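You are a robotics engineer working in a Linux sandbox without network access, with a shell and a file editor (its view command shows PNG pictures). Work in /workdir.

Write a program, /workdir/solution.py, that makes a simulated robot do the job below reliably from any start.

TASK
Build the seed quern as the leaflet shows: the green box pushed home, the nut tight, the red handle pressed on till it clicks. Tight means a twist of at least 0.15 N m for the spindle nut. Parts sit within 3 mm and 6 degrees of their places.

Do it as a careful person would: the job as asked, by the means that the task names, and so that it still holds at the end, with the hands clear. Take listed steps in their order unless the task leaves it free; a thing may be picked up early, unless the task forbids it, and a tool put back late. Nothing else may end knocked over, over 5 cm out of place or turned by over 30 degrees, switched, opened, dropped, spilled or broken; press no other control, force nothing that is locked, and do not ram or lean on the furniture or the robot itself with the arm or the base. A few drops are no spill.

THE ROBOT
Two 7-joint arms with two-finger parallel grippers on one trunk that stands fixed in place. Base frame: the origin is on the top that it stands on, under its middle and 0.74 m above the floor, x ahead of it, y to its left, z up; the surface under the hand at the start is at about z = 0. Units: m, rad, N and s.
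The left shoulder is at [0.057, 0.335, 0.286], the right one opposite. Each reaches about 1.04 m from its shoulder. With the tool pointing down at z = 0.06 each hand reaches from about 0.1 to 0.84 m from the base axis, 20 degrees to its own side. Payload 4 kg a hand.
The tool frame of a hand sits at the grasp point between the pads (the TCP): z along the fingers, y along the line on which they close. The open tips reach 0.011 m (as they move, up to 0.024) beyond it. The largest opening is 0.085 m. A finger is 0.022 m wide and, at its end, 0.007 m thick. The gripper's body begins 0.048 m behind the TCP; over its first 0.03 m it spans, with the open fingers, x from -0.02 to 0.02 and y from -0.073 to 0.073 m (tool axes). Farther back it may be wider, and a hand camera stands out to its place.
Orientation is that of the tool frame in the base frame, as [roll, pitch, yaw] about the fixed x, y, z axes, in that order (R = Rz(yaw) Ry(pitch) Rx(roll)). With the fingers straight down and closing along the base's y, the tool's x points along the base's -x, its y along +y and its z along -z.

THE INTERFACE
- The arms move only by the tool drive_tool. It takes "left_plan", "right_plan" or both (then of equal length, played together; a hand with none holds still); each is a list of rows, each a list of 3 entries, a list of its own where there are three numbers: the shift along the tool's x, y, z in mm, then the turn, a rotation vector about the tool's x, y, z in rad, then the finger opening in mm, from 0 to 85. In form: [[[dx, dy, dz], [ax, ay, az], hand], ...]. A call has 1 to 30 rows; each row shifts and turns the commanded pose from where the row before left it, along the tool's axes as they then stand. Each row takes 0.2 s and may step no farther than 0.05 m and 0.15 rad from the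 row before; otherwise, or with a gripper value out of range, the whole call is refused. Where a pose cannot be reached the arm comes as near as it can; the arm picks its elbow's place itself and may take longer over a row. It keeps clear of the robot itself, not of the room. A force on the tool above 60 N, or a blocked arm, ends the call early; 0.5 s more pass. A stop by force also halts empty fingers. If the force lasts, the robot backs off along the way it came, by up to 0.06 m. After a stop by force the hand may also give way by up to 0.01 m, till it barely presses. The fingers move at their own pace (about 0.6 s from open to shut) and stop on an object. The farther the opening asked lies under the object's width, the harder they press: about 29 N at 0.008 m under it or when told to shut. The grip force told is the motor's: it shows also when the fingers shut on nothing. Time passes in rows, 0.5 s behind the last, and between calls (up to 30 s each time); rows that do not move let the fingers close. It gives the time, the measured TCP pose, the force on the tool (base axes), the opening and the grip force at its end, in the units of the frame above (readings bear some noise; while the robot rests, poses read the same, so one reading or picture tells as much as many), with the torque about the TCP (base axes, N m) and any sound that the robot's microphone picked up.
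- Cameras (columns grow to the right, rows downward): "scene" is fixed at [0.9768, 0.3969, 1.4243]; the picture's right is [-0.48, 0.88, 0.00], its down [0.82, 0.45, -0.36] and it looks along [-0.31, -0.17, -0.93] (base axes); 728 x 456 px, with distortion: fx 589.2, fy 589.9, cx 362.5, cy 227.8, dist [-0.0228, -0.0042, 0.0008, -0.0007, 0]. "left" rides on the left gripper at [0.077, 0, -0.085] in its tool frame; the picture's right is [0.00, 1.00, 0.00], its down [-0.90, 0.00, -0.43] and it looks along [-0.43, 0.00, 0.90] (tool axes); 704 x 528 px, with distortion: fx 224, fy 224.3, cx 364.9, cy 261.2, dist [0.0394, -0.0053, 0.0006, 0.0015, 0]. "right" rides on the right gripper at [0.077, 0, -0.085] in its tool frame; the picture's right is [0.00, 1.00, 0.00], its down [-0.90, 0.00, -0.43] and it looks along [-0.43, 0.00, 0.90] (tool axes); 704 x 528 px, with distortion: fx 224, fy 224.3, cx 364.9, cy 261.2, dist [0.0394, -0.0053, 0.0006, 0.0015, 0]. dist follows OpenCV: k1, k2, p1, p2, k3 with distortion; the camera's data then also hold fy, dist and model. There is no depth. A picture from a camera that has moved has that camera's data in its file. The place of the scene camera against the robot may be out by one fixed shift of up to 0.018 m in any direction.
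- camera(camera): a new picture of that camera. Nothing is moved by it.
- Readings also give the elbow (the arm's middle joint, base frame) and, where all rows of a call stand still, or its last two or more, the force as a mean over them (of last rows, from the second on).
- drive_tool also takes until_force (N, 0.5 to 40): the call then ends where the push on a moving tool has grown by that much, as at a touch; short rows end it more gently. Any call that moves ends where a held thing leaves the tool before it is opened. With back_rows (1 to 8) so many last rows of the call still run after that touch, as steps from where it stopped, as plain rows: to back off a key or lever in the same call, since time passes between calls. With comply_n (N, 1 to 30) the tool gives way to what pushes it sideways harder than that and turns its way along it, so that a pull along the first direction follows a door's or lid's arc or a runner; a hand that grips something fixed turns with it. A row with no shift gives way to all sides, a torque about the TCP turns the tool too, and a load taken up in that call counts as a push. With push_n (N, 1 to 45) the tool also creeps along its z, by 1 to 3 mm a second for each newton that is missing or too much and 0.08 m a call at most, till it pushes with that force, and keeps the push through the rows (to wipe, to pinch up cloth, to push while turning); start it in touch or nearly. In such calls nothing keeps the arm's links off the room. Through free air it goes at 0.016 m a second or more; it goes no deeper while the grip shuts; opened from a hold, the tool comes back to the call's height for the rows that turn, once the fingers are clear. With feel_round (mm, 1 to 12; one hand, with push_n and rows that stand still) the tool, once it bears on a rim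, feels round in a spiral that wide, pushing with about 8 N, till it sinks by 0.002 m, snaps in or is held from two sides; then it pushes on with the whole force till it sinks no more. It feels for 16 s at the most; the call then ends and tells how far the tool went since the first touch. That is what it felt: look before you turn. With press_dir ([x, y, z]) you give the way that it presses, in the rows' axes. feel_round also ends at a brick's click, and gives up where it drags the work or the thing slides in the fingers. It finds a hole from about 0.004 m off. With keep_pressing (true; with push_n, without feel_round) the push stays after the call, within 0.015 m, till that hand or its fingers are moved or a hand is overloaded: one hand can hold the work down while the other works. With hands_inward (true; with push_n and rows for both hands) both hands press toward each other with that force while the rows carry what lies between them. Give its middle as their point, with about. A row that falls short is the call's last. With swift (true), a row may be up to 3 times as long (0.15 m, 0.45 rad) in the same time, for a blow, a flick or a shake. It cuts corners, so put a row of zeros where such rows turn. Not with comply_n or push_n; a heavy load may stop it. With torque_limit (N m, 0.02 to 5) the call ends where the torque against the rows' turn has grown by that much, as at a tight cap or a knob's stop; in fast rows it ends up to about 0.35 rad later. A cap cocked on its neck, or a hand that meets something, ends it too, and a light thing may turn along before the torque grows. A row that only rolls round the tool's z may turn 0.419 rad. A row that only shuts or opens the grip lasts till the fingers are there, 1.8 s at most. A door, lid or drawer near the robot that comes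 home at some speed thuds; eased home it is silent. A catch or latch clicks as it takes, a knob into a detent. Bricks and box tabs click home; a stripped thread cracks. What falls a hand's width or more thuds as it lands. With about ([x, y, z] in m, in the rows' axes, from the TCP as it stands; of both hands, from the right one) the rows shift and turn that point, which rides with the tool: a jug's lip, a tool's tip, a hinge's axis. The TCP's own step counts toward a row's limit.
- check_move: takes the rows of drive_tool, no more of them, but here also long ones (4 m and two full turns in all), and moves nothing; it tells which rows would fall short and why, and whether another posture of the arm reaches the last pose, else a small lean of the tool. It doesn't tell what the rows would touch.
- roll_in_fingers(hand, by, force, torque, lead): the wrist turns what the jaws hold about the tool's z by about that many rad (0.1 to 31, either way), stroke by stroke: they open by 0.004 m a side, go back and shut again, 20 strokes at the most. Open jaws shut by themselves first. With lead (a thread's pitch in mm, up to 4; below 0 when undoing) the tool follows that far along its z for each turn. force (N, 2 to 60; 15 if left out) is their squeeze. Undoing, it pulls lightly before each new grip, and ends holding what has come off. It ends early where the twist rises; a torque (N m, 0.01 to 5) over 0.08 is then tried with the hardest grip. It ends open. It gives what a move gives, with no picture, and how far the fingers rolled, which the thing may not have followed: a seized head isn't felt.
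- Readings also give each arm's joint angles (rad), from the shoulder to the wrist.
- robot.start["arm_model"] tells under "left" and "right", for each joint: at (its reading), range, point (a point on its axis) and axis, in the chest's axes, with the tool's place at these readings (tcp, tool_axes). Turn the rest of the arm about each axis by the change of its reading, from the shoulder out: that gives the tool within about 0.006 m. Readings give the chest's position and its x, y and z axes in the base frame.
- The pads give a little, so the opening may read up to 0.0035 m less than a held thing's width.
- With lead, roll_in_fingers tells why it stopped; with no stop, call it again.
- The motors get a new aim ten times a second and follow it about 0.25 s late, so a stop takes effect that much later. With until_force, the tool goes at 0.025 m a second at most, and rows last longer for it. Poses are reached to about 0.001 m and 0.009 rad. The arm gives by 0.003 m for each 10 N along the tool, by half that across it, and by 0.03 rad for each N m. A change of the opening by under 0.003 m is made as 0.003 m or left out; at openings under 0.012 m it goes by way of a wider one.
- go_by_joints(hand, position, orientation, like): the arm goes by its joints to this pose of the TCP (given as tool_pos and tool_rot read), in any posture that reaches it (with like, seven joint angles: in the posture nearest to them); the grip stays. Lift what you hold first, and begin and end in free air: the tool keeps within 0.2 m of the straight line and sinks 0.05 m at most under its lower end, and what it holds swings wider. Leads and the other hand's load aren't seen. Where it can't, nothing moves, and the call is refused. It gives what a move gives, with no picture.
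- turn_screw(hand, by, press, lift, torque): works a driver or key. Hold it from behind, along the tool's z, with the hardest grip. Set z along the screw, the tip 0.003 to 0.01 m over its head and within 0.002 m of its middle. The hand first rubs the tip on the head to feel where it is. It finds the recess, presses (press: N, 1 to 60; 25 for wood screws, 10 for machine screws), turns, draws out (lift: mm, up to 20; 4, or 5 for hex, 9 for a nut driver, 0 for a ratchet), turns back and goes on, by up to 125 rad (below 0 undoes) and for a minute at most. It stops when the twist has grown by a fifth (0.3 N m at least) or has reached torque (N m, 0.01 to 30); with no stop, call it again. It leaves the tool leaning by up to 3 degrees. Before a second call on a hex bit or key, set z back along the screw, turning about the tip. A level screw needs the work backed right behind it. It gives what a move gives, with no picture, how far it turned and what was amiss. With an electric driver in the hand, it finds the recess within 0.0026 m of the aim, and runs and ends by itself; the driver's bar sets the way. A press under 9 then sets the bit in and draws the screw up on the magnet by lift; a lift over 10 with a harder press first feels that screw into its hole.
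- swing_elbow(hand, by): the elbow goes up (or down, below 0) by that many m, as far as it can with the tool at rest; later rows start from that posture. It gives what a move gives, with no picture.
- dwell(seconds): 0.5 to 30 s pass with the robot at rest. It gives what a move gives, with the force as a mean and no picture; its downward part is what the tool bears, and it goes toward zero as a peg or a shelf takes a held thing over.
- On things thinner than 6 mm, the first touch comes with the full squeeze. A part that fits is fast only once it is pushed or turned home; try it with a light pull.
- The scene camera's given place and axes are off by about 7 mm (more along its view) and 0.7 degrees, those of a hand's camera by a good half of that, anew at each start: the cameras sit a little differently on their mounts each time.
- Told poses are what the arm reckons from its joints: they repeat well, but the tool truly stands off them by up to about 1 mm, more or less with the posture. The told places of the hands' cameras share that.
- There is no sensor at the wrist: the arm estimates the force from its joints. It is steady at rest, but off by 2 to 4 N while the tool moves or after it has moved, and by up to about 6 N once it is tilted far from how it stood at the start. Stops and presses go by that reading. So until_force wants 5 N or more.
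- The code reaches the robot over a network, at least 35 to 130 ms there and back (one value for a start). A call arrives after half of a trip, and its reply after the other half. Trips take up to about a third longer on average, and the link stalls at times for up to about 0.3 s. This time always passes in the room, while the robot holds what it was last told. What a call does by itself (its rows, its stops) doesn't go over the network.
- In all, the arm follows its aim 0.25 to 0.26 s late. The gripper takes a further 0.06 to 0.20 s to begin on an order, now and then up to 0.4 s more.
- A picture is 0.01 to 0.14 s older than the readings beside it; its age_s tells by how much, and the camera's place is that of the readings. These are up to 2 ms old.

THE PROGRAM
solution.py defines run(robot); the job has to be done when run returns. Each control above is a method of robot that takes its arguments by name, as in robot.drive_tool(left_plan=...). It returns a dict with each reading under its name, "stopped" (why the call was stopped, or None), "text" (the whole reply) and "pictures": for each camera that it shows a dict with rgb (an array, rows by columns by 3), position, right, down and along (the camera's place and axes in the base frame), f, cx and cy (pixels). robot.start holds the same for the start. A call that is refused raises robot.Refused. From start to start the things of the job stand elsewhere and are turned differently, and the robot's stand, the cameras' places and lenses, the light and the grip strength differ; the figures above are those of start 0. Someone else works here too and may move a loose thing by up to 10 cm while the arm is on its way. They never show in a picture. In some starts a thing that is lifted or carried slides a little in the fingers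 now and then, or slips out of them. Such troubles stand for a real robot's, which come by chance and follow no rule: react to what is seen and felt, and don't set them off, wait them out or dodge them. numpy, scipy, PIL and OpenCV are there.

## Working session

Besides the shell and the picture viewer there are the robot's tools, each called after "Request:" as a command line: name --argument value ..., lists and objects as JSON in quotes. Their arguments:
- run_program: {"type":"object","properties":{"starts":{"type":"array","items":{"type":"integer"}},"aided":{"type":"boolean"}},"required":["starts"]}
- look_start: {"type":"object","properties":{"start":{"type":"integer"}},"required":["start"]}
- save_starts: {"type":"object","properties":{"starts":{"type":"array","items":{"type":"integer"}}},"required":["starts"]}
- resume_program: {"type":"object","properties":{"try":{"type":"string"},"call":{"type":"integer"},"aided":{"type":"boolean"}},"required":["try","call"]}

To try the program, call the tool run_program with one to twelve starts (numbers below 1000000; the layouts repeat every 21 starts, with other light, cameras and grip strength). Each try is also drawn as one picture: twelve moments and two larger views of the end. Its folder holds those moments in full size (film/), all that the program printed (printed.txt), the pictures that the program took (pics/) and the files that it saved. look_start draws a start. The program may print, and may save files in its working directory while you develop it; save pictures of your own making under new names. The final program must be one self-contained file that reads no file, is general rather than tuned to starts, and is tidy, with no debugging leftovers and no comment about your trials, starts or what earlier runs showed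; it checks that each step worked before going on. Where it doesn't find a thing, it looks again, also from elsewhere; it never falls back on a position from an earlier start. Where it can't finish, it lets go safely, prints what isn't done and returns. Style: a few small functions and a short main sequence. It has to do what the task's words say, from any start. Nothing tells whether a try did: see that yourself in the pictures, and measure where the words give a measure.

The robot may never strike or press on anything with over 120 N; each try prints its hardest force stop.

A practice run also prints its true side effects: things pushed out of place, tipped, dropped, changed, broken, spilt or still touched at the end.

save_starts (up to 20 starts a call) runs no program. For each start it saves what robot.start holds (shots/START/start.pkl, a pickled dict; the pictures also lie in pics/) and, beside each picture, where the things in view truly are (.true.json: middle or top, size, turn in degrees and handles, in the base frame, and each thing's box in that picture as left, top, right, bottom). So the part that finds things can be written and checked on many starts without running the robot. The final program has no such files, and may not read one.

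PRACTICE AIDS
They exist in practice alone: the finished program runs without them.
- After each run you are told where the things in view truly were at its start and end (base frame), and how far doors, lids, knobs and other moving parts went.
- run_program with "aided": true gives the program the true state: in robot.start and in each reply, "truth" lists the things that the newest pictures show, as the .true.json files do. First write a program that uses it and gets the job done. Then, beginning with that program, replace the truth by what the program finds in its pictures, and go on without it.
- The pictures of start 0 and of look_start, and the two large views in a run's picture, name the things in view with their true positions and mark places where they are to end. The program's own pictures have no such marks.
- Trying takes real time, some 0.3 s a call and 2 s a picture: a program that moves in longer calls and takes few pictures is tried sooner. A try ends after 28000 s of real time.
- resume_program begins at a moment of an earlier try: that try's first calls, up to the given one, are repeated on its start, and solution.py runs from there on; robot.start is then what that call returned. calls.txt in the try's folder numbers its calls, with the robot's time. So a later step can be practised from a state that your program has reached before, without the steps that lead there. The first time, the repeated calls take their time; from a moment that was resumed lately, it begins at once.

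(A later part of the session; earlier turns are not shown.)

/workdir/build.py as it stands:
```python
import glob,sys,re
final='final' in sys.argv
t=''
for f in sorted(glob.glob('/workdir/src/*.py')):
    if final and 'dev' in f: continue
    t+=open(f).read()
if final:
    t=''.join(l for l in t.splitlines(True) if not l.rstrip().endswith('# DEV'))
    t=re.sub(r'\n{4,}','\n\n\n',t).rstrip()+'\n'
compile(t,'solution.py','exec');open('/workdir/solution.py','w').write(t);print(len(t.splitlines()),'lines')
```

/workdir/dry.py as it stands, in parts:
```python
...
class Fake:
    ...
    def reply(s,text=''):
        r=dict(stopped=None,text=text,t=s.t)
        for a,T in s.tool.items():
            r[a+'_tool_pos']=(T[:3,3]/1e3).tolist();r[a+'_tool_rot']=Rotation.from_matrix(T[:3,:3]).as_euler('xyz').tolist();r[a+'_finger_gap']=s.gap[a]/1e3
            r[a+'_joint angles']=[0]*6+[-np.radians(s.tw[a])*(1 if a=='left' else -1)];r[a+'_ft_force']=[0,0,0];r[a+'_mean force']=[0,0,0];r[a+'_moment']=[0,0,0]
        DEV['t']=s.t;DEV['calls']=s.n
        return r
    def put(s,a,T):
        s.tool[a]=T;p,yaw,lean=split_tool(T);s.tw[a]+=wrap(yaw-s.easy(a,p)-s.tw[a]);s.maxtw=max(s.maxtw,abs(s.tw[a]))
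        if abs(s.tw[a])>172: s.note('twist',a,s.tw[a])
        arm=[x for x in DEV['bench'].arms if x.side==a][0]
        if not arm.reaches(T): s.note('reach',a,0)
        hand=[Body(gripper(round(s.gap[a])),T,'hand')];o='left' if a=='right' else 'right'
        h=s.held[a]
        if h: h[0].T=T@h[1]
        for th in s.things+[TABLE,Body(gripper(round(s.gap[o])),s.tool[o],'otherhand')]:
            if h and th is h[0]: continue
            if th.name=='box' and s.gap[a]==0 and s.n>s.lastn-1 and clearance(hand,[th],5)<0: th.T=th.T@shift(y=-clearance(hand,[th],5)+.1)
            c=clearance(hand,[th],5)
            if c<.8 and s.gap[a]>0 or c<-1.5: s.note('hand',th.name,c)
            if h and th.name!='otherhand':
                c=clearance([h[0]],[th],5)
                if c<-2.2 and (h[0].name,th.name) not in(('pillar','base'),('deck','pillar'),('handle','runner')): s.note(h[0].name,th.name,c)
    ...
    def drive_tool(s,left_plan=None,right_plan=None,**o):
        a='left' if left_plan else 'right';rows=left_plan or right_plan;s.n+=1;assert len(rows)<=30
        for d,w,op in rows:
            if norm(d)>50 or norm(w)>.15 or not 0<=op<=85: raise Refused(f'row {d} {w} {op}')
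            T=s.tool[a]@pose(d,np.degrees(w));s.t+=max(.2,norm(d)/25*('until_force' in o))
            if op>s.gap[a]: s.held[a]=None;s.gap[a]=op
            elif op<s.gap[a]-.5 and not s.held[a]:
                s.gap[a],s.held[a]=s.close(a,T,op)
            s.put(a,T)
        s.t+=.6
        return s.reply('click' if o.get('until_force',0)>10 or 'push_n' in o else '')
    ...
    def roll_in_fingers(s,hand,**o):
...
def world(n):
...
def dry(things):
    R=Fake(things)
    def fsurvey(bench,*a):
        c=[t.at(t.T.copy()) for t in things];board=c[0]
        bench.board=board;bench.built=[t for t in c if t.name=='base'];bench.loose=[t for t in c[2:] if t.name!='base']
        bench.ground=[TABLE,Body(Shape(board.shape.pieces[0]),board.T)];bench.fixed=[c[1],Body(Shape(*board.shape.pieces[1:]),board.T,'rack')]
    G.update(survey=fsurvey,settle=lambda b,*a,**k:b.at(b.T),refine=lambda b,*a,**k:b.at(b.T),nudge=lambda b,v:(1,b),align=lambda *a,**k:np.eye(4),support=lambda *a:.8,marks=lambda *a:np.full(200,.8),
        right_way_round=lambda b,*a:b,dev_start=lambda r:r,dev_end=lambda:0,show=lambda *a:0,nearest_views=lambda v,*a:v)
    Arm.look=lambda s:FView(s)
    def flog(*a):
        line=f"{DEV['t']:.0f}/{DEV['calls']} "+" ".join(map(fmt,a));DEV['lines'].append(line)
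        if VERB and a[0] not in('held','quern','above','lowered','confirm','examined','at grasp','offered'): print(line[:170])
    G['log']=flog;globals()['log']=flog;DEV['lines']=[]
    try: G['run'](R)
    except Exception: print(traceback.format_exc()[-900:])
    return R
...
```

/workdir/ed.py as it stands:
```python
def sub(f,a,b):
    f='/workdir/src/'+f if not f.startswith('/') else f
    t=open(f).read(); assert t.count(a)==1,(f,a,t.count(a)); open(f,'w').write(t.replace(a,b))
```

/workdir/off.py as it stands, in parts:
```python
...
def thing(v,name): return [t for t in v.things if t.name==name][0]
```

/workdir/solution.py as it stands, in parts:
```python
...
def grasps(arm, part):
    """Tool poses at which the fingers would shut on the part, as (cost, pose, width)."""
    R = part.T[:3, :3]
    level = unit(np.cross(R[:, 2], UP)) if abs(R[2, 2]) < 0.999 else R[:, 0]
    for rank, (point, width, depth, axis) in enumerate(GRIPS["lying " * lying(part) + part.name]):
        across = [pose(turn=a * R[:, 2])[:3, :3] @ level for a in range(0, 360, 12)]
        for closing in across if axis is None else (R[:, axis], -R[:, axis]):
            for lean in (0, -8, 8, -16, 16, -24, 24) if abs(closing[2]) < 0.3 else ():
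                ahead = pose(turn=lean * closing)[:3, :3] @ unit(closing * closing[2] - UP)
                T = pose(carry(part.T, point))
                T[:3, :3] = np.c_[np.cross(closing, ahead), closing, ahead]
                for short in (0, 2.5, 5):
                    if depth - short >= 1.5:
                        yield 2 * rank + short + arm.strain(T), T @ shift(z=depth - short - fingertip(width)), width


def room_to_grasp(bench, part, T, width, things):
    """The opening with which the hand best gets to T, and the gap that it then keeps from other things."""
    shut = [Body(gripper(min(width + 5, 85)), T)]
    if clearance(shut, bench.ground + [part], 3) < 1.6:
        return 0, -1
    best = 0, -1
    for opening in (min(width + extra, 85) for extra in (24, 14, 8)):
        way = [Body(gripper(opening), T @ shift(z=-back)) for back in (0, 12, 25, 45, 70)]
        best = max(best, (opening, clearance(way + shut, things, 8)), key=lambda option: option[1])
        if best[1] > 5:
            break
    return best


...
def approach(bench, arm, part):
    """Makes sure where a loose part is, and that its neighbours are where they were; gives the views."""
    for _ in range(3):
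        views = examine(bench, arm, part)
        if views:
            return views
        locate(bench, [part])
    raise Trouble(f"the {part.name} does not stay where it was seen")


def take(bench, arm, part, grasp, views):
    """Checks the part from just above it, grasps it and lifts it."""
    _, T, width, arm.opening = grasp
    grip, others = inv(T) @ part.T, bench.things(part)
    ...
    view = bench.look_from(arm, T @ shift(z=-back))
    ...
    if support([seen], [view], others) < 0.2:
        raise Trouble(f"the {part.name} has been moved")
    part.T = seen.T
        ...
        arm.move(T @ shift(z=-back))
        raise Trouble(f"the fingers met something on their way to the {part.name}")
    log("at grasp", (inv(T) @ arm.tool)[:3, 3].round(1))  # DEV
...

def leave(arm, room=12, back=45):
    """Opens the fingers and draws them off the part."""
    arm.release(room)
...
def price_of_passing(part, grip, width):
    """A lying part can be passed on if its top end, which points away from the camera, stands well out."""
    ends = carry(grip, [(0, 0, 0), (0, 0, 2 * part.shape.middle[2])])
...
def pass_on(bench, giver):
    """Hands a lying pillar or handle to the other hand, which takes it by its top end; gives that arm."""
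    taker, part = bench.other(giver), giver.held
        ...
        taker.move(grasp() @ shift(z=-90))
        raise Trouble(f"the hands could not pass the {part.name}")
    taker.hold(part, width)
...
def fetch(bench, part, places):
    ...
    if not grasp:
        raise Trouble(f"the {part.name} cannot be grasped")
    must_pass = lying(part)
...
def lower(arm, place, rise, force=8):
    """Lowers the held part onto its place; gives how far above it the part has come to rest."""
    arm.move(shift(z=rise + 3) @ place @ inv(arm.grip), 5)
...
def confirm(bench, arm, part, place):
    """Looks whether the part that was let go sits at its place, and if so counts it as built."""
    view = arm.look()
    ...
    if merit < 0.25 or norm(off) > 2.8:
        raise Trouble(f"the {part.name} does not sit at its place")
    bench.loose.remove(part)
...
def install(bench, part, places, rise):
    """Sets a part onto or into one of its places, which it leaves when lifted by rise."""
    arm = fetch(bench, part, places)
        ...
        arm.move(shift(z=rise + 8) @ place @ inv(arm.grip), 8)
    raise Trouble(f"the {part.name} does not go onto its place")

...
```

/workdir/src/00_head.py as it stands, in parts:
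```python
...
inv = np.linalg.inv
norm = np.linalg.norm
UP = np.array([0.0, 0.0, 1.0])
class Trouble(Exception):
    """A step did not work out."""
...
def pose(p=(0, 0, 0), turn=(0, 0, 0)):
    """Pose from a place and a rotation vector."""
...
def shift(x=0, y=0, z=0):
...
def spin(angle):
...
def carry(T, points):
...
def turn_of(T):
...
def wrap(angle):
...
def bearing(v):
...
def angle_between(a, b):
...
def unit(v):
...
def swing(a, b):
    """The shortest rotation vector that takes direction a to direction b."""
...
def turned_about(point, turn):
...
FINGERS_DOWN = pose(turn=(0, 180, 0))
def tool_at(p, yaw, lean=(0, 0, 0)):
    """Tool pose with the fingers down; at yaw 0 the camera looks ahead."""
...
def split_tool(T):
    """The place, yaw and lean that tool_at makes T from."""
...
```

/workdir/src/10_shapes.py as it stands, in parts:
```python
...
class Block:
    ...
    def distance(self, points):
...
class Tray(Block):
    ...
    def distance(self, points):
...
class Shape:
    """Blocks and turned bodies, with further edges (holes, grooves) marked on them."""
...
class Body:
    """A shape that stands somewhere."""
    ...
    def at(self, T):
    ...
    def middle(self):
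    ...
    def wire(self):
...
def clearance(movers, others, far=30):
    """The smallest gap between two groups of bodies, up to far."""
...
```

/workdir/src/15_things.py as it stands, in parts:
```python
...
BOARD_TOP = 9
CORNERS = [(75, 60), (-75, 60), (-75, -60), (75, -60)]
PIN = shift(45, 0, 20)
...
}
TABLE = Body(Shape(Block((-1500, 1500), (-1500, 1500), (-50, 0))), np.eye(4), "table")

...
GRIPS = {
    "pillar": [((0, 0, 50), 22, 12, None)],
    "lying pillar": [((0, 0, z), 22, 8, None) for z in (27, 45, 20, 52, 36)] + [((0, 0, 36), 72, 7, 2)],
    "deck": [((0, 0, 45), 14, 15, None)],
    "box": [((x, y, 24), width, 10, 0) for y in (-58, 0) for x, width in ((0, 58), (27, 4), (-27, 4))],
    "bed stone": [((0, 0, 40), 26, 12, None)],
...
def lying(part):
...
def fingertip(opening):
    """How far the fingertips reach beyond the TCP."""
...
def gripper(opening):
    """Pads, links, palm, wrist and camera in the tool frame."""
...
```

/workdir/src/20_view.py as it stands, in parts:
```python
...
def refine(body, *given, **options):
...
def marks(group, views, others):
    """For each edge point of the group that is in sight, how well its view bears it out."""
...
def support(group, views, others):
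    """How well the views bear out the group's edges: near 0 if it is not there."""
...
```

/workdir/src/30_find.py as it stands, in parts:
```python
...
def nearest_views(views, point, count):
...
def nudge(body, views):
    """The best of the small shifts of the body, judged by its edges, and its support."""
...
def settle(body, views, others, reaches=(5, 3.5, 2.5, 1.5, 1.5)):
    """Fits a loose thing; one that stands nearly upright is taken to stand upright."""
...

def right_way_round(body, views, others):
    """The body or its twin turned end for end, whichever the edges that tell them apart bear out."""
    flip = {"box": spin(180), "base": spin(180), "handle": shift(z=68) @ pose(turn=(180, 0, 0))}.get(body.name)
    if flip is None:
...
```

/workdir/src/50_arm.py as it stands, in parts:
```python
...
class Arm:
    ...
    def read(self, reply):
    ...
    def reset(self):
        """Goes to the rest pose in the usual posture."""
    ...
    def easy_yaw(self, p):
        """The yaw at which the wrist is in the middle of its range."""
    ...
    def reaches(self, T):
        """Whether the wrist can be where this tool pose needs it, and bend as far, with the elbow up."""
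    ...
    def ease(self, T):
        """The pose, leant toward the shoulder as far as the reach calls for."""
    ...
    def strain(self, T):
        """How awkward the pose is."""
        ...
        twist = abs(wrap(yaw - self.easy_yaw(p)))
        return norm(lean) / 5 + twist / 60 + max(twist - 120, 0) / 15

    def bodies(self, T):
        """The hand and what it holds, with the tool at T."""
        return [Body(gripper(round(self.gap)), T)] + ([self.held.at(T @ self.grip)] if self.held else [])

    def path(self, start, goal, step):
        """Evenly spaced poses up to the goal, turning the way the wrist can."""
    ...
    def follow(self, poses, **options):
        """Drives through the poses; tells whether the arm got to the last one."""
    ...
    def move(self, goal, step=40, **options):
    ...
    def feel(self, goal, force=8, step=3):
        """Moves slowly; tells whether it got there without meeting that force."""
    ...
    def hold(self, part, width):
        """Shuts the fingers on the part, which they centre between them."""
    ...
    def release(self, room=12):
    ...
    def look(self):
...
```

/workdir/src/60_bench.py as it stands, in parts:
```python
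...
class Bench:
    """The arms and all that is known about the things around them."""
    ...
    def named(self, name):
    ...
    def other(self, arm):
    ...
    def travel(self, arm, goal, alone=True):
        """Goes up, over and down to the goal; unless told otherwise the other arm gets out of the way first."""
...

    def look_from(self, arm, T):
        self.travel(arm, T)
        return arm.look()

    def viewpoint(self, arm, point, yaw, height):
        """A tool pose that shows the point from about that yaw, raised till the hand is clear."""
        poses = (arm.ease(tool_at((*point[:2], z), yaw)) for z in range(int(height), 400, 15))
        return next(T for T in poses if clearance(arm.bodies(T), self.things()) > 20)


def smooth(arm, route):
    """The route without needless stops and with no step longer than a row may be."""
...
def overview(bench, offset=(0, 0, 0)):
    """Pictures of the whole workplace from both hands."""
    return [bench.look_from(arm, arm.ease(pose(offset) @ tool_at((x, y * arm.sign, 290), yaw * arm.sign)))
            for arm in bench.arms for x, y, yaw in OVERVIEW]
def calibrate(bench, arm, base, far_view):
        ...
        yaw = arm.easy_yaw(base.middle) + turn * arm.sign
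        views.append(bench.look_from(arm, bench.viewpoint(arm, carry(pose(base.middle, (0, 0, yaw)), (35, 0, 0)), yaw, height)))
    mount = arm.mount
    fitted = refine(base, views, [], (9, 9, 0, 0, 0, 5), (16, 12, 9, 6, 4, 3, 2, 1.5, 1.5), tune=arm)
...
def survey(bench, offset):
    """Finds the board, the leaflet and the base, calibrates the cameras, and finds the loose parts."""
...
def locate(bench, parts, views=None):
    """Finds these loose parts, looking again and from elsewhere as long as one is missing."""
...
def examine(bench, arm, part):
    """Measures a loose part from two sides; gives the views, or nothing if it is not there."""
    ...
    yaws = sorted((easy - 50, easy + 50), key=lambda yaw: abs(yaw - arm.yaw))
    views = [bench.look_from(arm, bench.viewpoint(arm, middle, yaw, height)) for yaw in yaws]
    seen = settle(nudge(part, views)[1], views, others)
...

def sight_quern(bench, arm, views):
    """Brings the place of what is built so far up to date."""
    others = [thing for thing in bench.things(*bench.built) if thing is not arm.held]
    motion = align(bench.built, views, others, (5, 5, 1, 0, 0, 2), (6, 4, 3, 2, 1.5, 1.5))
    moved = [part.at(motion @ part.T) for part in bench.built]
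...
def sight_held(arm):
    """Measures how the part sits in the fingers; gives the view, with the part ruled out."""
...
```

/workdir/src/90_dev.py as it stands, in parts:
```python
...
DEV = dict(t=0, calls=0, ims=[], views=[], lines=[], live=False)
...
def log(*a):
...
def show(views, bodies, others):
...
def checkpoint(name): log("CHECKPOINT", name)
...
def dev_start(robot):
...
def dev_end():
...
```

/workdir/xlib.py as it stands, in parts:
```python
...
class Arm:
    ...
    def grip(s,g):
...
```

View /workdir/v/a.png

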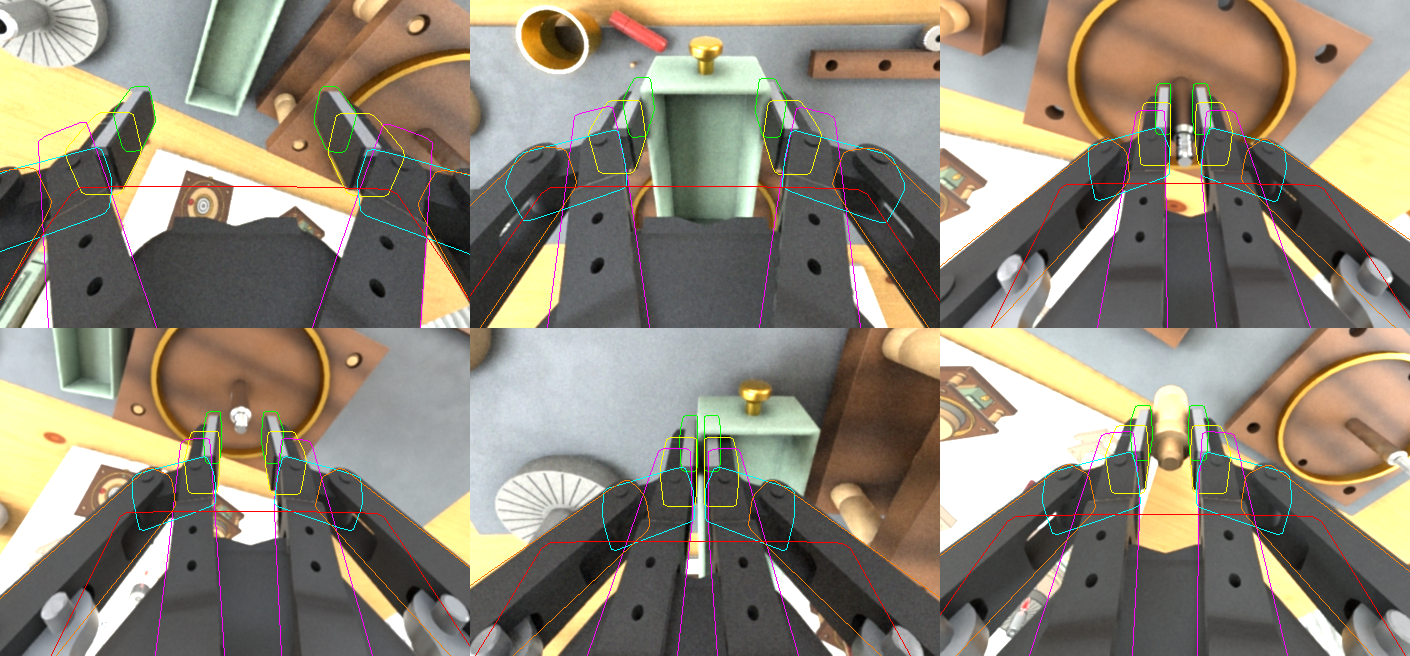

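```bash
cd /workdir && python3 - <<'E'
from ed import sub
sub('15_things.py','''TABLE = Body(''','''RUNWAY = Shape(Block((-45, 45), (-270, -85), (0, 150)))  # where the box passes on its way into the base
TABLE = Body(''')
sub('15_things.py','''for z in (27, 45, 20, 52, 36)]''','''for z in (23, 49, 36)]''')
sub('30_find.py','''def right_way_round(body, views, others):
    """The body or its twin turned end for end, whichever the edges that tell them apart bear out."""
''','''def by_its_pin(runner, views, others):
    """The runner, turned to where its pin shows."""
    stone, pin = (Shape(piece) for piece in runner.shape.pieces)
    turned = [runner.T @ spin(angle) for angle in np.arange(0, 360, 1.5)]
    merits = [support([Body(pin, T)], views, [Body(stone, T), *others]) for T in turned]
    log("pin", round(max(merits), 2), np.argmax(merits) * 1.5, round(np.sort(merits)[-12], 2))  # DEV
    if max(merits) < 0.15:
        return runner
    T = turned[int(np.argmax(merits))]
    seen = refine(Body(pin, T), views, [Body(stone, T), *others], (1, 1, 0, 0, 0, 0), (2, 1.5, 1.5))
    return runner.at(T @ spin(bearing(carry(inv(T), seen.middle))))


def right_way_round(body, views, others):
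    """The body or its twin turned end for end, whichever the edges that tell them apart bear out."""
    if body.name == "runner":
        return by_its_pin(body, views, others)
''')
sub('50_arm.py','''        return norm(lean) / 5 + twist / 60 + max(twist - 120, 0) / 15
''','''        return norm(lean) / 5 + twist / 60 + max(twist - 120, 0) / 12 + norm(p - self.shoulder) / 300
''')
sub('50_arm.py','''Body(gripper(round(self.gap)), T)] +''','''Body(gripper(round(max(self.gap, self.opening))), T)] +''')
sub('60_bench.py','''    def look_from(self, arm, T):
        self.travel(arm, T)
        return arm.look()

    def viewpoint(self, arm, point, yaw, height):
        """A tool pose that shows the point from about that yaw, raised till the hand is clear."""
        poses = (arm.ease(tool_at((*point[:2], z), yaw)) for z in range(int(height), 400, 15))
        return next(T for T in poses if clearance(arm.bodies(T), self.things()) > 20)
''','''    def look_from(self, arm, T):
        """A view from that tool pose, or from as far above it as keeps the hand clear."""
        if not arm.held:
            arm.opening = 85
        poses = [arm.ease(shift(z=up) @ T) for up in range(0, 300, 10)]
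        self.travel(arm, next((T for T in poses if clearance(arm.bodies(T), self.things(arm.held)) > 15), poses[-1]))
        return sight_held(arm) if arm.held else arm.look()

    def runway(self):
        return Body(RUNWAY, self.built[0].T)
''')
sub('60_bench.py','''bench.look_from(arm, arm.ease(pose(offset) @ tool_at((x, y * arm.sign, 290), yaw * arm.sign)))''','''bench.look_from(arm, pose(offset) @ tool_at((x, y * arm.sign, 290), yaw * arm.sign))''')
sub('60_bench.py','''        views.append(bench.look_from(arm, bench.viewpoint(arm, carry(pose(base.middle, (0, 0, yaw)), (35, 0, 0)), yaw, height)))
''','''        views.append(bench.look_from(arm, tool_at((*base.middle[:2], height), yaw) @ shift(x=-35)))
''')
sub('60_bench.py','''bench.look_from(arm, bench.viewpoint(arm, middle, yaw, height)) for yaw in yaws]''','''bench.look_from(arm, tool_at((*middle[:2], height), yaw)) for yaw in yaws]''')
sub('60_bench.py','''def sight_quern(bench, arm, views):
    """Brings the place of what is built so far up to date."""
    others = [thing for thing in bench.things(*bench.built) if thing is not arm.held]
''','''def gone(bench, part, views):
    """Whether the views show that a loose part is no longer where it was; if it is there, its pose is renewed."""
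    views, others = nearest_views(views, part.middle, 4), bench.things(part)
    if len(marks([part], views, others)) < 0.4 * len(part.shape.wire):
        return False
    seen = settle(nudge(part, views)[1], views, others)
    merit = support([seen], views, others)
    if merit < 0.35 or norm(seen.middle - part.middle) > 3: log("neighbour", part, round(merit, 2), (seen.middle - part.middle).round(1))  # DEV
    if merit > 0.4:
        part.T = seen.T
    return merit < 0.17


def sight_quern(bench, arm, views):
    """Brings the place of what is built so far up to date."""
    others = bench.things(arm.held, *bench.built)
''')
E
cat > src/70_grasp.py <<'E'


# ---------------------------------------------------------------- taking and setting down

PRICE_OF_REGRIP = 14


def grasps(arm, part):
    """Tool poses at which the fingers would shut on the part, as (cost, pose, width)."""
    R = part.T[:3, :3]
    level = unit(np.cross(R[:, 2], UP)) if abs(R[2, 2]) < 0.999 else R[:, 0]
    for rank, (point, width, depth, axis) in enumerate(GRIPS["lying " * lying(part) + part.name]):
        across = [pose(turn=a * R[:, 2])[:3, :3] @ level for a in range(0, 360, 12)]
        for closing in across if axis is None else (R[:, axis], -R[:, axis]):
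            for lean in (0, -8, 8, -16, 16, -24, 24, -32, 32) if abs(closing[2]) < 0.2 else ():
                ahead = pose(turn=lean * closing)[:3, :3] @ unit(closing * closing[2] - UP)
                T = pose(carry(part.T, point))
                T[:3, :3] = np.c_[np.cross(closing, ahead), closing, ahead]
                for short in (0, 2.5, 5):
                    if depth - short >= 1.5:
                        yield 1.5 * rank + short + arm.strain(T), T @ shift(z=depth - short - fingertip(width)), width


def room_to_grasp(bench, part, T, width):
    """The opening with which the hand best gets to T, and the gap that it then keeps from other things."""
    shut, best = [Body(gripper(min(width + 5, 85)), T)], (0, -1)
    for opening in (min(width + extra, 85) for extra in (24, 14, 8)):
        way = [Body(gripper(opening), T @ shift(z=-back)) for back in (0, 12, 25, 45, 70)]
        if clearance(shut + way[:1], bench.ground + [part], 3) > 1.6:
            best = max(best, (opening, clearance(way + shut, bench.things(part), 8)), key=lambda option: option[1])
        if best[1] > 5:
            break
    return best


def best_grasp(bench, arms, part, price):
    """The cheapest grasp as (arm, pose, width, opening); price tells what follows from a grip."""
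    least, best = np.inf, None
    for cost, T, width, arm in sorted(((*grasp, arm) for arm in arms for grasp in grasps(arm, part)), key=lambda grasp: grasp[0]):
        if cost > least - 1:
            break
        if arm.reaches(T) and arm.reaches(shift(z=40) @ T):
            cost += min(price(arm, inv(T) @ part.T, width), PRICE_OF_REGRIP)
            opening, gap = room_to_grasp(bench, part, T, width) if cost < least else (0, 0)
            if gap > 1.2 and cost + 12 / gap - 1.5 < least:
                least, best = cost + 12 / gap - 1.5, (arm, T, width, opening)
    if not best:
        raise Trouble(f"the {part.name} cannot be grasped")
    log("grasp", best[0].side, Body(None, best[1], "tool"), "width", best[2], "opening", best[3], "cost", round(least, 1))  # DEV
    return best


def best_place(bench, arm, part, grip, width, places):
    """The easiest of the places for a part held with this grip, as (cost, its number)."""
    things, tools = bench.things(part) + bench.ground, np.array(places) @ inv(grip)
    options = sorted((arm.strain(T), n) for n, T in enumerate(tools) if arm.reaches(T) and arm.reaches(shift(z=60) @ T))
    for cost, number in options[:20]:
        hands = [Body(gripper(min(width + extra, 85)), shift(z=up) @ tools[number]) for extra, up in ((0, 0), (12, 0), (12, 25))]
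        if clearance(hands, things, 3) > 2:
            return cost, number
    return np.inf, None


def approach(bench, arm, part):
    """Makes sure where a loose part and its neighbours are; gives the views, or nothing if one had to be sought."""
    views = examine(bench, arm, part)
    near = [other for other in bench.loose if other is not part and norm(other.middle - part.middle) < 230]
    missing = [other for other in near if gone(bench, other, views)] if views else [part]
    if missing:
        locate(bench, missing)
    return [] if missing else views


def take(bench, part, grasp, views):
    """Checks the part from just above it, grasps it and lifts it."""
    arm, T, width, opening = grasp
    grip, others, arm.opening = inv(T) @ part.T, bench.things(part), opening
    back = max(fingertip(opening) + 10 - carry(grip, part.shape.wire)[:, 2].min(), 20)
    bench.travel(arm, T @ shift(z=-back))
    view = arm.look()
    seen = refine(settle(part, views + [view], others, (3, 2, 1.5)), [view], others, (1, 1, 0, 0, 0, 0.5), (2, 1.5))
    log("take", arm.side, round(support([seen], [view], others), 2), (seen.middle - part.middle).round(1))  # DEV
    show([view], [seen], others)  # DEV
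    if support([seen], [view], others) < 0.2:
        raise Trouble(f"the {part.name} has been moved")
    T, part.T = pose(seen.middle - part.middle) @ T, seen.T
    if not arm.feel(T, 8, 5):
        raise Trouble(f"the fingers met something on their way to the {part.name}")
    arm.hold(part, width)
    arm.move(shift(z=30) @ arm.tool, 10)
    sight_held(arm)


def leave(arm, room=12, back=45):
    """Opens the fingers and draws them off the part."""
    arm.release(room)
    arm.move(arm.aim @ shift(z=-back), 15)


def lower(arm, place, rise, force=8):
    """Lowers the held part onto its place; gives how far above it the part has come to rest."""
    arm.move(shift(z=rise + 3) @ place @ inv(arm.grip), 5)
    log("above", (arm.held.T[:3, 3] - place[:3, 3]).round(1), "tilt", round(angle_between(arm.held.T[:3, 2], place[:3, 2]), 2))  # DEV
    arm.feel(shift(z=-1) @ place @ inv(arm.grip), force)
    log("lowered", (arm.held.T[:3, 3] - place[:3, 3]).round(1), arm.reply[arm.side + "_ft_force"], arm.reply["stopped"])  # DEV
    return arm.held.T[2, 3] - place[2, 3]


def spare_places(bench, part):
    """For the roomiest spots on the board, the poses in which the part could rest there."""
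    axis = part.T[:3, 2]
    level = part.at(pose(turn=swing(axis, unit(axis * (1, 1, 0)) if lying(part) else UP)) @ part.T)
    resting = pose((*-level.middle[:2], BOARD_TOP - level.wire[:, 2].min())) @ level.T
    spots = carry(bench.board.T, list(itertools.product(range(-360, 361, 20), range(-110, 111, 20), [BOARD_TOP + 8])))
    room = np.min([thing.distance(spots, 200) for thing in bench.things(part) + [bench.runway()]], axis=0)
    merit = np.minimum(room - part.shape.radius, 45) - 0.06 * norm(spots - (480, 0, 0), axis=1)
    for spot_ in spots[np.argsort(-merit)[:60]]:
        places = [shift(*spot_[:2]) @ spin(angle) @ resting for angle in range(0, 360, 20)]
        yield [T for T in places if clearance([part.at(T)], bench.things(part)) > 12]


def put_aside(bench, arm):
    """Sets the held part down where it has room."""
    part = arm.held
    for places in filter(None, spare_places(bench, part)):
        cost, number = best_place(bench, arm, part, arm.grip, arm.width, places)
        if cost < PRICE_OF_REGRIP:
            log("park", part.name, part.at(places[number]))  # DEV
            bench.look_from(arm, shift(z=30) @ places[number] @ inv(arm.grip))
            lower(arm, places[number], 6)
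            return leave(arm)
    raise Trouble(f"there is no room to set the {part.name} down")


def meeting_pose(arm):
    return pose((480, 0, 230), (-45 * arm.sign, 0, 0)) @ spin(270 * arm.sign) @ FINGERS_DOWN


def price_of_passing(part, grip, width):
    """A lying part can be passed on if its top end, which points away from the camera, stands well out."""
    ends = carry(grip, [(0, 0, 0), (0, 0, 2 * part.shape.middle[2])])
    top = ends[:, 0].argmin() if part.name == "pillar" else 1
    return 0 if width < 30 and ends[top, 0] < {"pillar": -44, "handle": -34}[part.name] else np.inf


def pass_on(bench, giver):
    """Hands a lying pillar or handle to the other hand, which takes it by its top end; gives that arm."""
    taker, part = bench.other(giver), giver.held
    if giver.grip[0, 2] > 0:
        giver.grip = giver.grip @ shift(z=2 * part.shape.middle[2]) @ pose(turn=(180, 0, 0))
    bench.travel(giver, meeting_pose(giver) @ pose(-carry(giver.grip, part.shape.middle)))
    sight_held(giver)
    (point, width, depth, _), axis = GRIPS[part.name][0], meeting_pose(taker)[:3, 2]

    def grasp():
        T = pose(carry(part.T, point), swing(axis, -part.T[:3, 2]))
        T[:3, :3] = T[:3, :3] @ meeting_pose(taker)[:3, :3]
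        return T @ shift(z=depth - fingertip(width))

    taker.opening = width + 24
    bench.travel(taker, grasp() @ shift(z=-90), alone=False)
    views = []
    for back in (60, 25):
        taker.move(grasp() @ shift(z=-back), 15)
        views.append(taker.look())
        hand = giver.bodies(giver.tool)[:1]
        seen = refine(part, views, hand, (3, 3, 3, 1, 1, 1), (8, 6, 4, 3, 2, 1.5, 1.5))
        log("offered", round(support([seen], views, hand), 2), (seen.middle - part.middle).round(1), turn_of(seen.T @ inv(part.T)).round(1))  # DEV
        show(views[-1:], [seen], hand)  # DEV
        part.T = seen.T
    if not taker.feel(grasp(), 8, 5):
        raise Trouble(f"the hands could not pass the {part.name}")
    taker.hold(part, width)
    leave(giver, 20, 110)
    bench.travel(giver, giver.rest, alone=False)
    taker.read(giver.reply)
    return taker


def pick_up(bench, part, price):
    """Picks the part up, if need be with a grip that is only good for putting it aside; gives the arm."""
    for _ in range(3):
        arm = best_grasp(bench, bench.arms, part, price)[0]
        views = approach(bench, arm, part)
        if views:
            take(bench, part, best_grasp(bench, [arm], part, price), views)
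            return arm
    raise Trouble(f"the {part.name} does not stay where it was seen")


def fetch(bench, part, *stations):
    """Gets the part into a hand that can bring it to one place of each station; gives that arm."""
    def price(arm, grip, width):
        if lying(part):
            return price_of_passing(part, grip, width)
        if part.name == "nut" and angle_between(grip[:3, 2], -UP) > 5:
            return np.inf
        return max(best_place(bench, arm, part, grip, width, places())[0] for places in stations)

    for _ in range(3):
        arm = pick_up(bench, part, price)
        if price(arm, arm.grip, arm.width) < PRICE_OF_REGRIP + 3:
            return pass_on(bench, arm) if lying(part) else arm
        put_aside(bench, arm)
    raise Trouble(f"no grip brings the {part.name} to its place")


def hover(bench, arm, places, rise):
    """Brings the held part to that height over a place, sighting it and the quern; gives the place and the views."""
    number = best_place(bench, arm, arm.held, arm.grip, arm.width, places())[1]
    if number is None:
        raise Trouble(f"the hand cannot bring the {arm.held.name} to its place")
    views = [bench.look_from(arm, shift(z=rise + 30) @ places()[number] @ inv(arm.grip) @ shift(x=-55))]
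    sight_quern(bench, arm, views)
    T = shift(z=rise + 8) @ places()[number] @ inv(arm.grip)
    arm.follow(arm.path(arm.aim, shift(z=max(arm.aim[2, 3] - T[2, 3], 0)) @ T, 20))
    arm.move(T, 15)
    views.append(sight_held(arm))
    sight_quern(bench, arm, views)
    return places()[number], views


def confirm(bench, arm, part, place):
    """Looks whether the part that was let go sits at its place, and if so counts it as built."""
    view = arm.look()
    others = bench.things(part)
    seen = refine(part.at(place), [view], others, (2, 2, 1, 0, 0, 2), (5, 3, 2, 1.5, 1.5))
    merit, off = support([seen], [view], others), seen.T[:3, 3] - place[:3, 3]
    log("confirm", part.name, round(merit, 2), off.round(1), turn_of(inv(place) @ seen.T).round(1))  # DEV
    show([view], [seen], others)  # DEV
    part.T = seen.T
    if merit < 0.25 or norm(off) > 2.8:
        raise Trouble(f"the {part.name} does not sit at its place")
    bench.loose.remove(part)
    bench.built.append(part)


def install(bench, part, places, rise):
    """Sets a part onto or into one of its places, which it leaves when lifted by rise."""
    arm = fetch(bench, part, places)
    for _ in range(3):
        place, _ = hover(bench, arm, places, rise)
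        if lower(arm, place, rise) < 3:
            leave(arm)
            return confirm(bench, arm, part, place)
        arm.move(shift(z=rise + 8) @ place @ inv(arm.grip), 8)
    raise Trouble(f"the {part.name} does not go onto its place")
E
cat > src/80_job.py <<'E'


# ---------------------------------------------------------------- the steps of the leaflet

def all_round(T):
    return [T @ spin(angle) for angle in range(0, 360, 15)]


def fit_pillar(bench):
    base = bench.built[0]
    free = [corner for corner in CORNERS
            if all(norm(part.T[:3, 3] - carry(base.T, (*corner, 11))) > 10 for part in bench.built)]
    pillar = min((part for part in bench.loose if part.name == "pillar"), key=lambda part: norm(part.middle - base.middle))
    install(bench, pillar, lambda: [T for corner in free for T in all_round(base.T @ shift(*corner, 11))], 11)


def fit_deck(bench):
    base = bench.built[0]
    install(bench, bench.named("deck"), lambda: [base.T @ shift(z=72) @ spin(angle) for angle in (0, 180)], 11)


def on_rails(base, nose, up=0, pitch=0):
    """The box's pose with its front lower edge at that y of the base, and that far above the base's top."""
    return base.T @ pose((0, nose, 22 + up), (-pitch, 0, 0)) @ shift(y=-75)


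def insert_box(bench, box):
    """Carries the box in under the deck, nose down, as far as the hand can go with it; gives the arm."""
    base = bench.built[0]
    for part in list(bench.loose):
        if part is not box and part.wire[:, 2].max() > base.T[2, 3] + 20 and clearance([part], [bench.runway()]) < 0:
            put_aside(bench, pick_up(bench, part, lambda *grip: 0))
    arm = fetch(bench, box, lambda: [on_rails(base, -92, 3, 10)], lambda: [on_rails(base, 20)])
    over = on_rails(base, 110, 60) @ inv(arm.grip)
    ahead = np.sign(over[:3, 0] @ base.T[:3, 1]) * base.T[:3, 1]
    views = [bench.look_from(arm, pose(side * 150 * base.T[:3, 0] + 25 * base.T[:3, 1] - 60 * ahead) @ over) for side in (-1, 1)]
    sight_quern(bench, arm, views)
    bench.travel(arm, on_rails(base, -92, 3, 10) @ inv(arm.grip))
    sight_held(arm)
    for nose, up, pitch in ((-80, 2.5, 10), (-20, 1.5, 4), (20, 1, 0), (20, -0.5, 0)):
        done = arm.feel(on_rails(base, nose, up, pitch) @ inv(arm.grip), 8, 4)
        log("slid", done, (inv(on_rails(base, nose, up, pitch)) @ box.T)[:3, 3].round(1), arm.reply[arm.side + "_ft_force"], arm.reply["stopped"])  # DEV
    leave(arm, 14, 60)
    return arm


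def slide_box(bench):
    base, box = bench.built[0], bench.named("box")
    arm = insert_box(bench, box)
    yaw = split_tool(arm.tool)[1]
    yaw = min((bearing(side * base.T[:, 1]) for side in (-1, 1)), key=lambda option: abs(wrap(option - yaw)))

    def pushing(nose):
        """The shut fingers, with their side against the knob."""
        knob = carry(on_rails(base, nose), (0, -91 - 11, 17))
        return tool_at(knob, yaw, max(nose - 20, 0) / 7 * base.T[:3, 0]) @ shift(z=-fingertip(0))

    arm.opening = 0
    arm.move(shift(z=arm.aim[2, 3] - pushing(10)[2, 3]) @ pushing(10), 10)
    arm.feel(pushing(10), 8, 5)
    done = arm.feel(pushing(77), 15, 4)
    log("pushed", done, (inv(base.T) @ arm.tool)[:3, 3] - (inv(base.T) @ pushing(76))[:3, 3], arm.reply[arm.side + "_ft_force"], arm.reply["stopped"])  # DEV
    arm.move(pushing(40), 15)
    box.T = on_rails(base, 76)
    view = bench.look_from(arm, tool_at(carry(base.T, (0, -150, 70)), bearing(base.T[:, 0]) + 180 * (abs(wrap(bearing(base.T[:, 0]) - arm.easy_yaw(base.middle))) > 90)))
    sight_quern(bench, arm, [view])
    confirm(bench, arm, box, on_rails(base, 76))


def fit_bed_stone(bench):
    deck = bench.named("deck")
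    install(bench, bench.named("bed stone"), lambda: all_round(deck.T @ shift(z=12)), 64)


def fit_runner(bench):
    base, bed = bench.built[0], bench.named("bed stone")
    install(bench, bench.named("runner"), lambda: [pose(carry(bed.T, (0, 0, 18)), turn_of(base.T))], 46)


def screw_nut(bench):
    deck, nut = bench.named("deck"), bench.named("nut")

    def places():
        return all_round(deck.T @ shift(z=73))

    arm = fetch(bench, nut, places)
    place, _ = hover(bench, arm, places, 4)
    lower(arm, shift(z=-3) @ place, 7, 6)
    checkpoint("nut")  # DEV
    for _ in range(4):
        arm.held = None
        arm.read(arm.robot.roll_in_fingers(hand=arm.side, by=20, lead=1.5, torque=0.25, force=20))
        arm.aim, arm.opening = arm.tool.copy(), arm.gap
        log("rolled", (inv(deck.T) @ arm.tool @ arm.grip)[:3, 3].round(1), arm.reply["stopped"])  # DEV
        if arm.reply["stopped"] or "twist" in arm.reply["text"]:
            break
    leave(arm)
    confirm(bench, arm, nut, deck.T @ shift(z=65))


def fit_hopper(bench):
    runner = bench.named("runner")
    install(bench, bench.named("hopper"), lambda: all_round(runner.T @ shift(z=20)), 28)


def press_handle(bench):
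    runner, handle = bench.named("runner"), bench.named("handle")

    def places():
        return all_round(runner.T @ PIN)

    arm = fetch(bench, handle, places)
    place, views = hover(bench, arm, places, 46)
    before = runner.T
    runner.T = by_its_pin(runner, views, bench.things(runner, handle)).T
    place = pose(carry(runner.T, PIN[:3, 3]) - carry(before, PIN[:3, 3])) @ place
    arm.move(shift(z=54) @ place @ inv(arm.grip), 8)
    arm.move(shift(z=20) @ place @ inv(arm.grip), 8)
    checkpoint("handle")  # DEV
    for force in (8, 15, 25, 35):
        arm.feel(shift(z=-4) @ place @ inv(arm.grip), force, 2)
        log("pressed", force, (handle.T[:3, 3] - place[:3, 3]).round(1), arm.reply[arm.side + "_ft_force"], arm.reply["stopped"])  # DEV
        if "click" in arm.reply["text"]:
            break
    leave(arm)
    confirm(bench, arm, handle, place)


STEPS = [fit_pillar] * 4 + [fit_deck, slide_box, fit_bed_stone, fit_runner, screw_nut, fit_hopper, press_handle]


def run(robot):
    robot = dev_start(robot)  # DEV
    bench = Bench(robot)
    DEV["bench"] = bench  # DEV
    try:
        for arm in bench.arms:
            arm.reset()
        survey(bench, (0, 0, 0))
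        for step in STEPS:
            log("STEP", step.__name__)  # DEV
            step(bench)
        for arm in bench.arms:
            bench.travel(arm, arm.rest, alone=False)
    except Trouble as trouble:
        print("Not done:", trouble)
    finally:  # DEV
        dev_end()  # DEV
E
sed -i "s/right_way_round=lambda b,\*a:b,/right_way_round=lambda b,*a:b,by_its_pin=lambda b,*a:b,/" dry.py
(python3 dry.py 0 1 2 3 4 5 6 7 8 9 10 > /tmp/d1 2>&1 &  python3 dry.py 11 12 13 14 15 16 17 18 19 20 > /tmp/d2 2>&1; wait); cat /tmp/d1 /tmp/d2 | cut -c1-400
```

```text
Not done: the handle cannot be grasped
== 0 t 367 cpu 21 tw 85 parked [] []
== 1 t 436 cpu 11 tw 130 parked [] []
Not done: there is no room to set the nut down
== 2 t 287 cpu 15 tw 72 parked [] []
== 3 t 497 cpu 11 tw 160 parked ['bed'] []
== 4 t 438 cpu 18 tw 129 parked [] [(84, 'reach', 'left', 0.0)]
Not done: there is no room to set the nut down
== 5 t 315 cpu 17 tw 131 parked [] []
== 6 t 427 cpu 13 tw 130 parked [] []
== 7 t 458 cpu 12 tw 131 parked [] []
== 8 t 433 cpu 10 tw 130 parked [] []
Not done: there is no room to set the nut down
== 9 t 293 cpu 14 tw 85 parked [] []
== 10 t 427 cpu 11 tw 130 parked [] []
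== 11 t 433 cpu 12 tw 130 parked [] []
Not done: there is no room to set the handle down
== 12 t 392 cpu 34 tw 86 parked [] []
== 13 t 457 cpu 20 tw 130 parked ['handle'] [(84, 'reach', 'left', 0.0)]
== 14 t 427 cpu 11 tw 148 parked [] []
== 15 t 444 cpu 11 tw 130 parked [] []
== 16 t 436 cpu 11 tw 130 parked [] [(84, 'reach', 'left', 0.0)]
== 17 t 464 cpu 11 tw 162 parked [] []
== 18 t 423 cpu 13 tw 130 parked [] []
== 19 t 439 cpu 11 tw 164 parked [] [(84, 'reach', 'left', 0.0)]
== 20 t 514 cpu 17 tw 131 parked ['handle'] []
```

```bash
cd /workdir && cat > t19.py <<'E'
from dry import *
for n in range(21):
    th=world(n);base=[t for t in th if t.name=='base'][0];h=[t for t in th if t.name=='handle'][0]
    rack=Body(Shape(*th[0].shape.pieces[1:]),th[0].T,'rack')
    o=[]
    for p in th[2:]:
        if p is base: continue
        c=sorted((round(clearance([p],[q],40)),q.name) for q in th[2:]+[rack] if q is not p)[0]
        if c[0]<14: o.append((p.name[:6],)+c)
    print(n,carry(inv(base.T),carry(h.T,[(0,0,0),(0,0,68)]))[:,:2].round().tolist(),o)
E
python3 t19.py
```

```text
0 [[-7.0, 132.0], [52.0, 98.0]] [('pillar', 13, 'rack'), ('handle', 7, 'base')]
1 [[162.0, -122.0], [96.0, -136.0]] [('hopper', 11, 'handle'), ('handle', 9, 'rack')]
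2 [[-89.0, 104.0], [-22.0, 116.0]] [('pillar', 4, 'handle'), ('box', 13, 'base'), ('handle', 4, 'pillar')]
3 [[-87.0, -133.0], [-141.0, -175.0]] [('box', 11, 'handle'), ('handle', 11, 'box')]
4 [[41.0, -143.0], [-25.0, -126.0]] [('pillar', 12, 'rack'), ('nut', 9, 'rack')]
5 [[134.0, 155.0], [131.0, 223.0]] [('pillar', 11, 'rack'), ('pillar', 0, 'deck'), ('deck', 0, 'pillar')]
6 [[16.0, -221.0], [-12.0, -160.0]] [('pillar', 5, 'rack')]
7 [[13.0, -160.0], [-47.0, -192.0]] [('pillar', 12, 'handle'), ('handle', 12, 'pillar')]
8 [[201.0, 102.0], [231.0, 163.0]] [('pillar', 3, 'rack'), ('box', 3, 'handle'), ('handle', 3, 'box')]
9 [[116.0, -60.0], [164.0, -109.0]] [('nut', 10, 'handle'), ('handle', 10, 'nut')]
10 [[98.0, -203.0], [154.0, -164.0]] []
11 [[103.0, -200.0], [41.0, -171.0]] [('pillar', 13, 'rack'), ('pillar', 1, 'rack'), ('nut', 0, 'rack')]
12 [[-66.0, 121.0], [0.0, 104.0]] [('handle', 11, 'base')]
13 [[116.0, 100.0], [54.0, 127.0]] [('pillar', 7, 'rack'), ('box', 11, 'handle'), ('hopper', 5, 'rack'), ('handle', 11, 'box')]
14 [[303.0, -138.0], [342.0, -193.0]] [('pillar', 1, 'rack'), ('runner', 6, 'handle'), ('handle', 6, 'runner')]
15 [[15.0, -155.0], [-47.0, -126.0]] [('pillar', 9, 'rack')]
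16 [[223.0, -179.0], [289.0, -163.0]] [('pillar', 2, 'rack')]
17 [[-33.0, -152.0], [-101.0, -150.0]] [('nut', 9, 'rack')]
18 [[125.0, -201.0], [76.0, -154.0]] [('handle', 3, 'rack')]
19 [[-22.0, -156.0], [25.0, -205.0]] []
20 [[-216.0, -118.0], [-148.0, -118.0]] [('pillar', 8, 'rack'), ('pillar', 13, 'rack'), ('pillar', 13, 'rack'), ('handle', 8, 'rack')]
```

```bash
cd /workdir && python3 - <<'E'
from ed import sub
sub('70_grasp.py','''    axis = part.T[:3, 2]
    level = part.at(pose(turn=swing(axis, unit(axis * (1, 1, 0)) if lying(part) else UP)) @ part.T)
    resting = pose((*-level.middle[:2], BOARD_TOP - level.wire[:, 2].min())) @ level.T
''','''    resting = pose((*-part.middle[:2], BOARD_TOP - part.wire[:, 2].min())) @ part.T
''')
sub('70_grasp.py','''    for spot_ in spots[np.argsort(-merit)[:60]]:
        places = [shift(*spot_[:2]) @ spin(angle)''','''    for x, y, _ in spots[np.argsort(-merit)[:60]]:
        places = [shift(x, y) @ spin(angle)''')
sub('70_grasp.py','''            lower(arm, places[number], 6)
            return leave(arm)
''','''            lower(arm, places[number], 6)
            leave(arm)
            part.T = set_level(part)
            return
''')
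sub('70_grasp.py','''def put_aside(''','''def set_level(part):
    """The pose in which the part comes to rest on the board."""
    axis = part.T[:3, 2]
    T = turned_about(part.middle, swing(axis, unit(axis * (1, 1, 0)) if lying(part) else UP)) @ part.T
    return shift(z=BOARD_TOP - part.at(T).wire[:, 2].min()) @ T


def put_aside(''')
sub('70_grasp.py','''        if clearance(hands, things, 3) > 2:''','''        if clearance(hands, things, 3) > 2 and clearance(hands, bench.ground, 3) > 0.5:''')
sub('70_grasp.py','''    things, tools = bench.things(part) + bench.ground, np''','''    things, tools = bench.things(part), np''')
sub('70_grasp.py','''def fetch(bench, part, *stations):''','''def move_aside(bench, part):
    put_aside(bench, pick_up(bench, part, lambda *grip: 0))


def fetch(bench, part, *stations):''')
sub('80_job.py','''            put_aside(bench, pick_up(bench, part, lambda *grip: 0))
''','''            move_aside(bench, part)
''')
sub('80_job.py','''def fit_deck(bench):
''','''def make_room(bench):
    """Moves away the small parts that the deck would put out of the hand's reach."""
    for part in map(bench.named, ("handle", "nut")):
        if clearance([part], bench.built) < 25:
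            move_aside(bench, part)


def fit_deck(bench):
''')
sub('80_job.py','[fit_deck, slide','[make_room, fit_deck, slide')
sub('80_job.py','''        return tool_at(knob, yaw, max(nose - 20, 0) / 7 * base.T[:3, 0]) @ shift(z=-fingertip(0))''','''        return arm.ease(tool_at(knob, yaw, max(nose - 20, 0) / 7 * base.T[:3, 0]) @ shift(z=-fingertip(0)))''')
sub('/workdir/dry.py',"            if op>s.gap[a]: s.held[a]=None;s.gap[a]=op","            if op>s.gap[a]:\n                h=s.held[a];s.held[a]=None;s.gap[a]=op\n                if h and h[0].wire[:,2].min()<12: h[0].T=set_level(h[0])")
sub('/workdir/dry.py',"c=clearance(hand,[th],5)\n            if c<.8","c=clearance(hand,[th],5)\n            if c<.8 and not(th.name=='board' and c>.3)")
E
cat > dryall.sh <<'E'
cd /workdir; (python3 dry.py 0 1 2 3 4 5 6 7 8 9 10 > /tmp/d1 2>&1 &  python3 dry.py 11 12 13 14 15 16 17 18 19 20 > /tmp/d2 2>&1; wait); cat /tmp/d1 /tmp/d2 | cut -c1-300
E
sh dryall.sh; python3 build.py
```

```text
== 0 t 455 cpu 13 tw 130 parked ['handle'] []
== 1 t 436 cpu 12 tw 130 parked [] []
== 2 t 480 cpu 16 tw 130 parked ['handle', 'nut'] []
== 3 t 497 cpu 12 tw 160 parked ['bed'] []
== 4 t 438 cpu 20 tw 129 parked [] [(84, 'reach', 'left', 0.0)]
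== 5 t 483 cpu 12 tw 131 parked ['nut'] []
== 6 t 427 cpu 13 tw 130 parked [] []
== 7 t 458 cpu 12 tw 131 parked [] []
== 8 t 433 cpu 10 tw 130 parked [] []
== 9 t 498 cpu 13 tw 131 parked ['handle', 'nut'] []
== 10 t 427 cpu 10 tw 130 parked [] []
== 11 t 433 cpu 13 tw 130 parked [] []
== 12 t 472 cpu 17 tw 130 parked ['handle'] []
== 13 t 455 cpu 14 tw 130 parked ['handle'] [(95, 'reach', 'left', 0.0)]
== 14 t 427 cpu 11 tw 148 parked [] []
== 15 t 444 cpu 11 tw 130 parked [] []
== 16 t 436 cpu 10 tw 130 parked [] [(84, 'reach', 'left', 0.0)]
== 17 t 464 cpu 11 tw 162 parked [] []
== 18 t 453 cpu 11 tw 130 parked ['nut'] []
== 19 t 439 cpu 11 tw 164 parked [] [(86, 'hand', 'box', -2.0)]
== 20 t 513 cpu 18 tw 131 parked ['handle'] []
1433 lines
```

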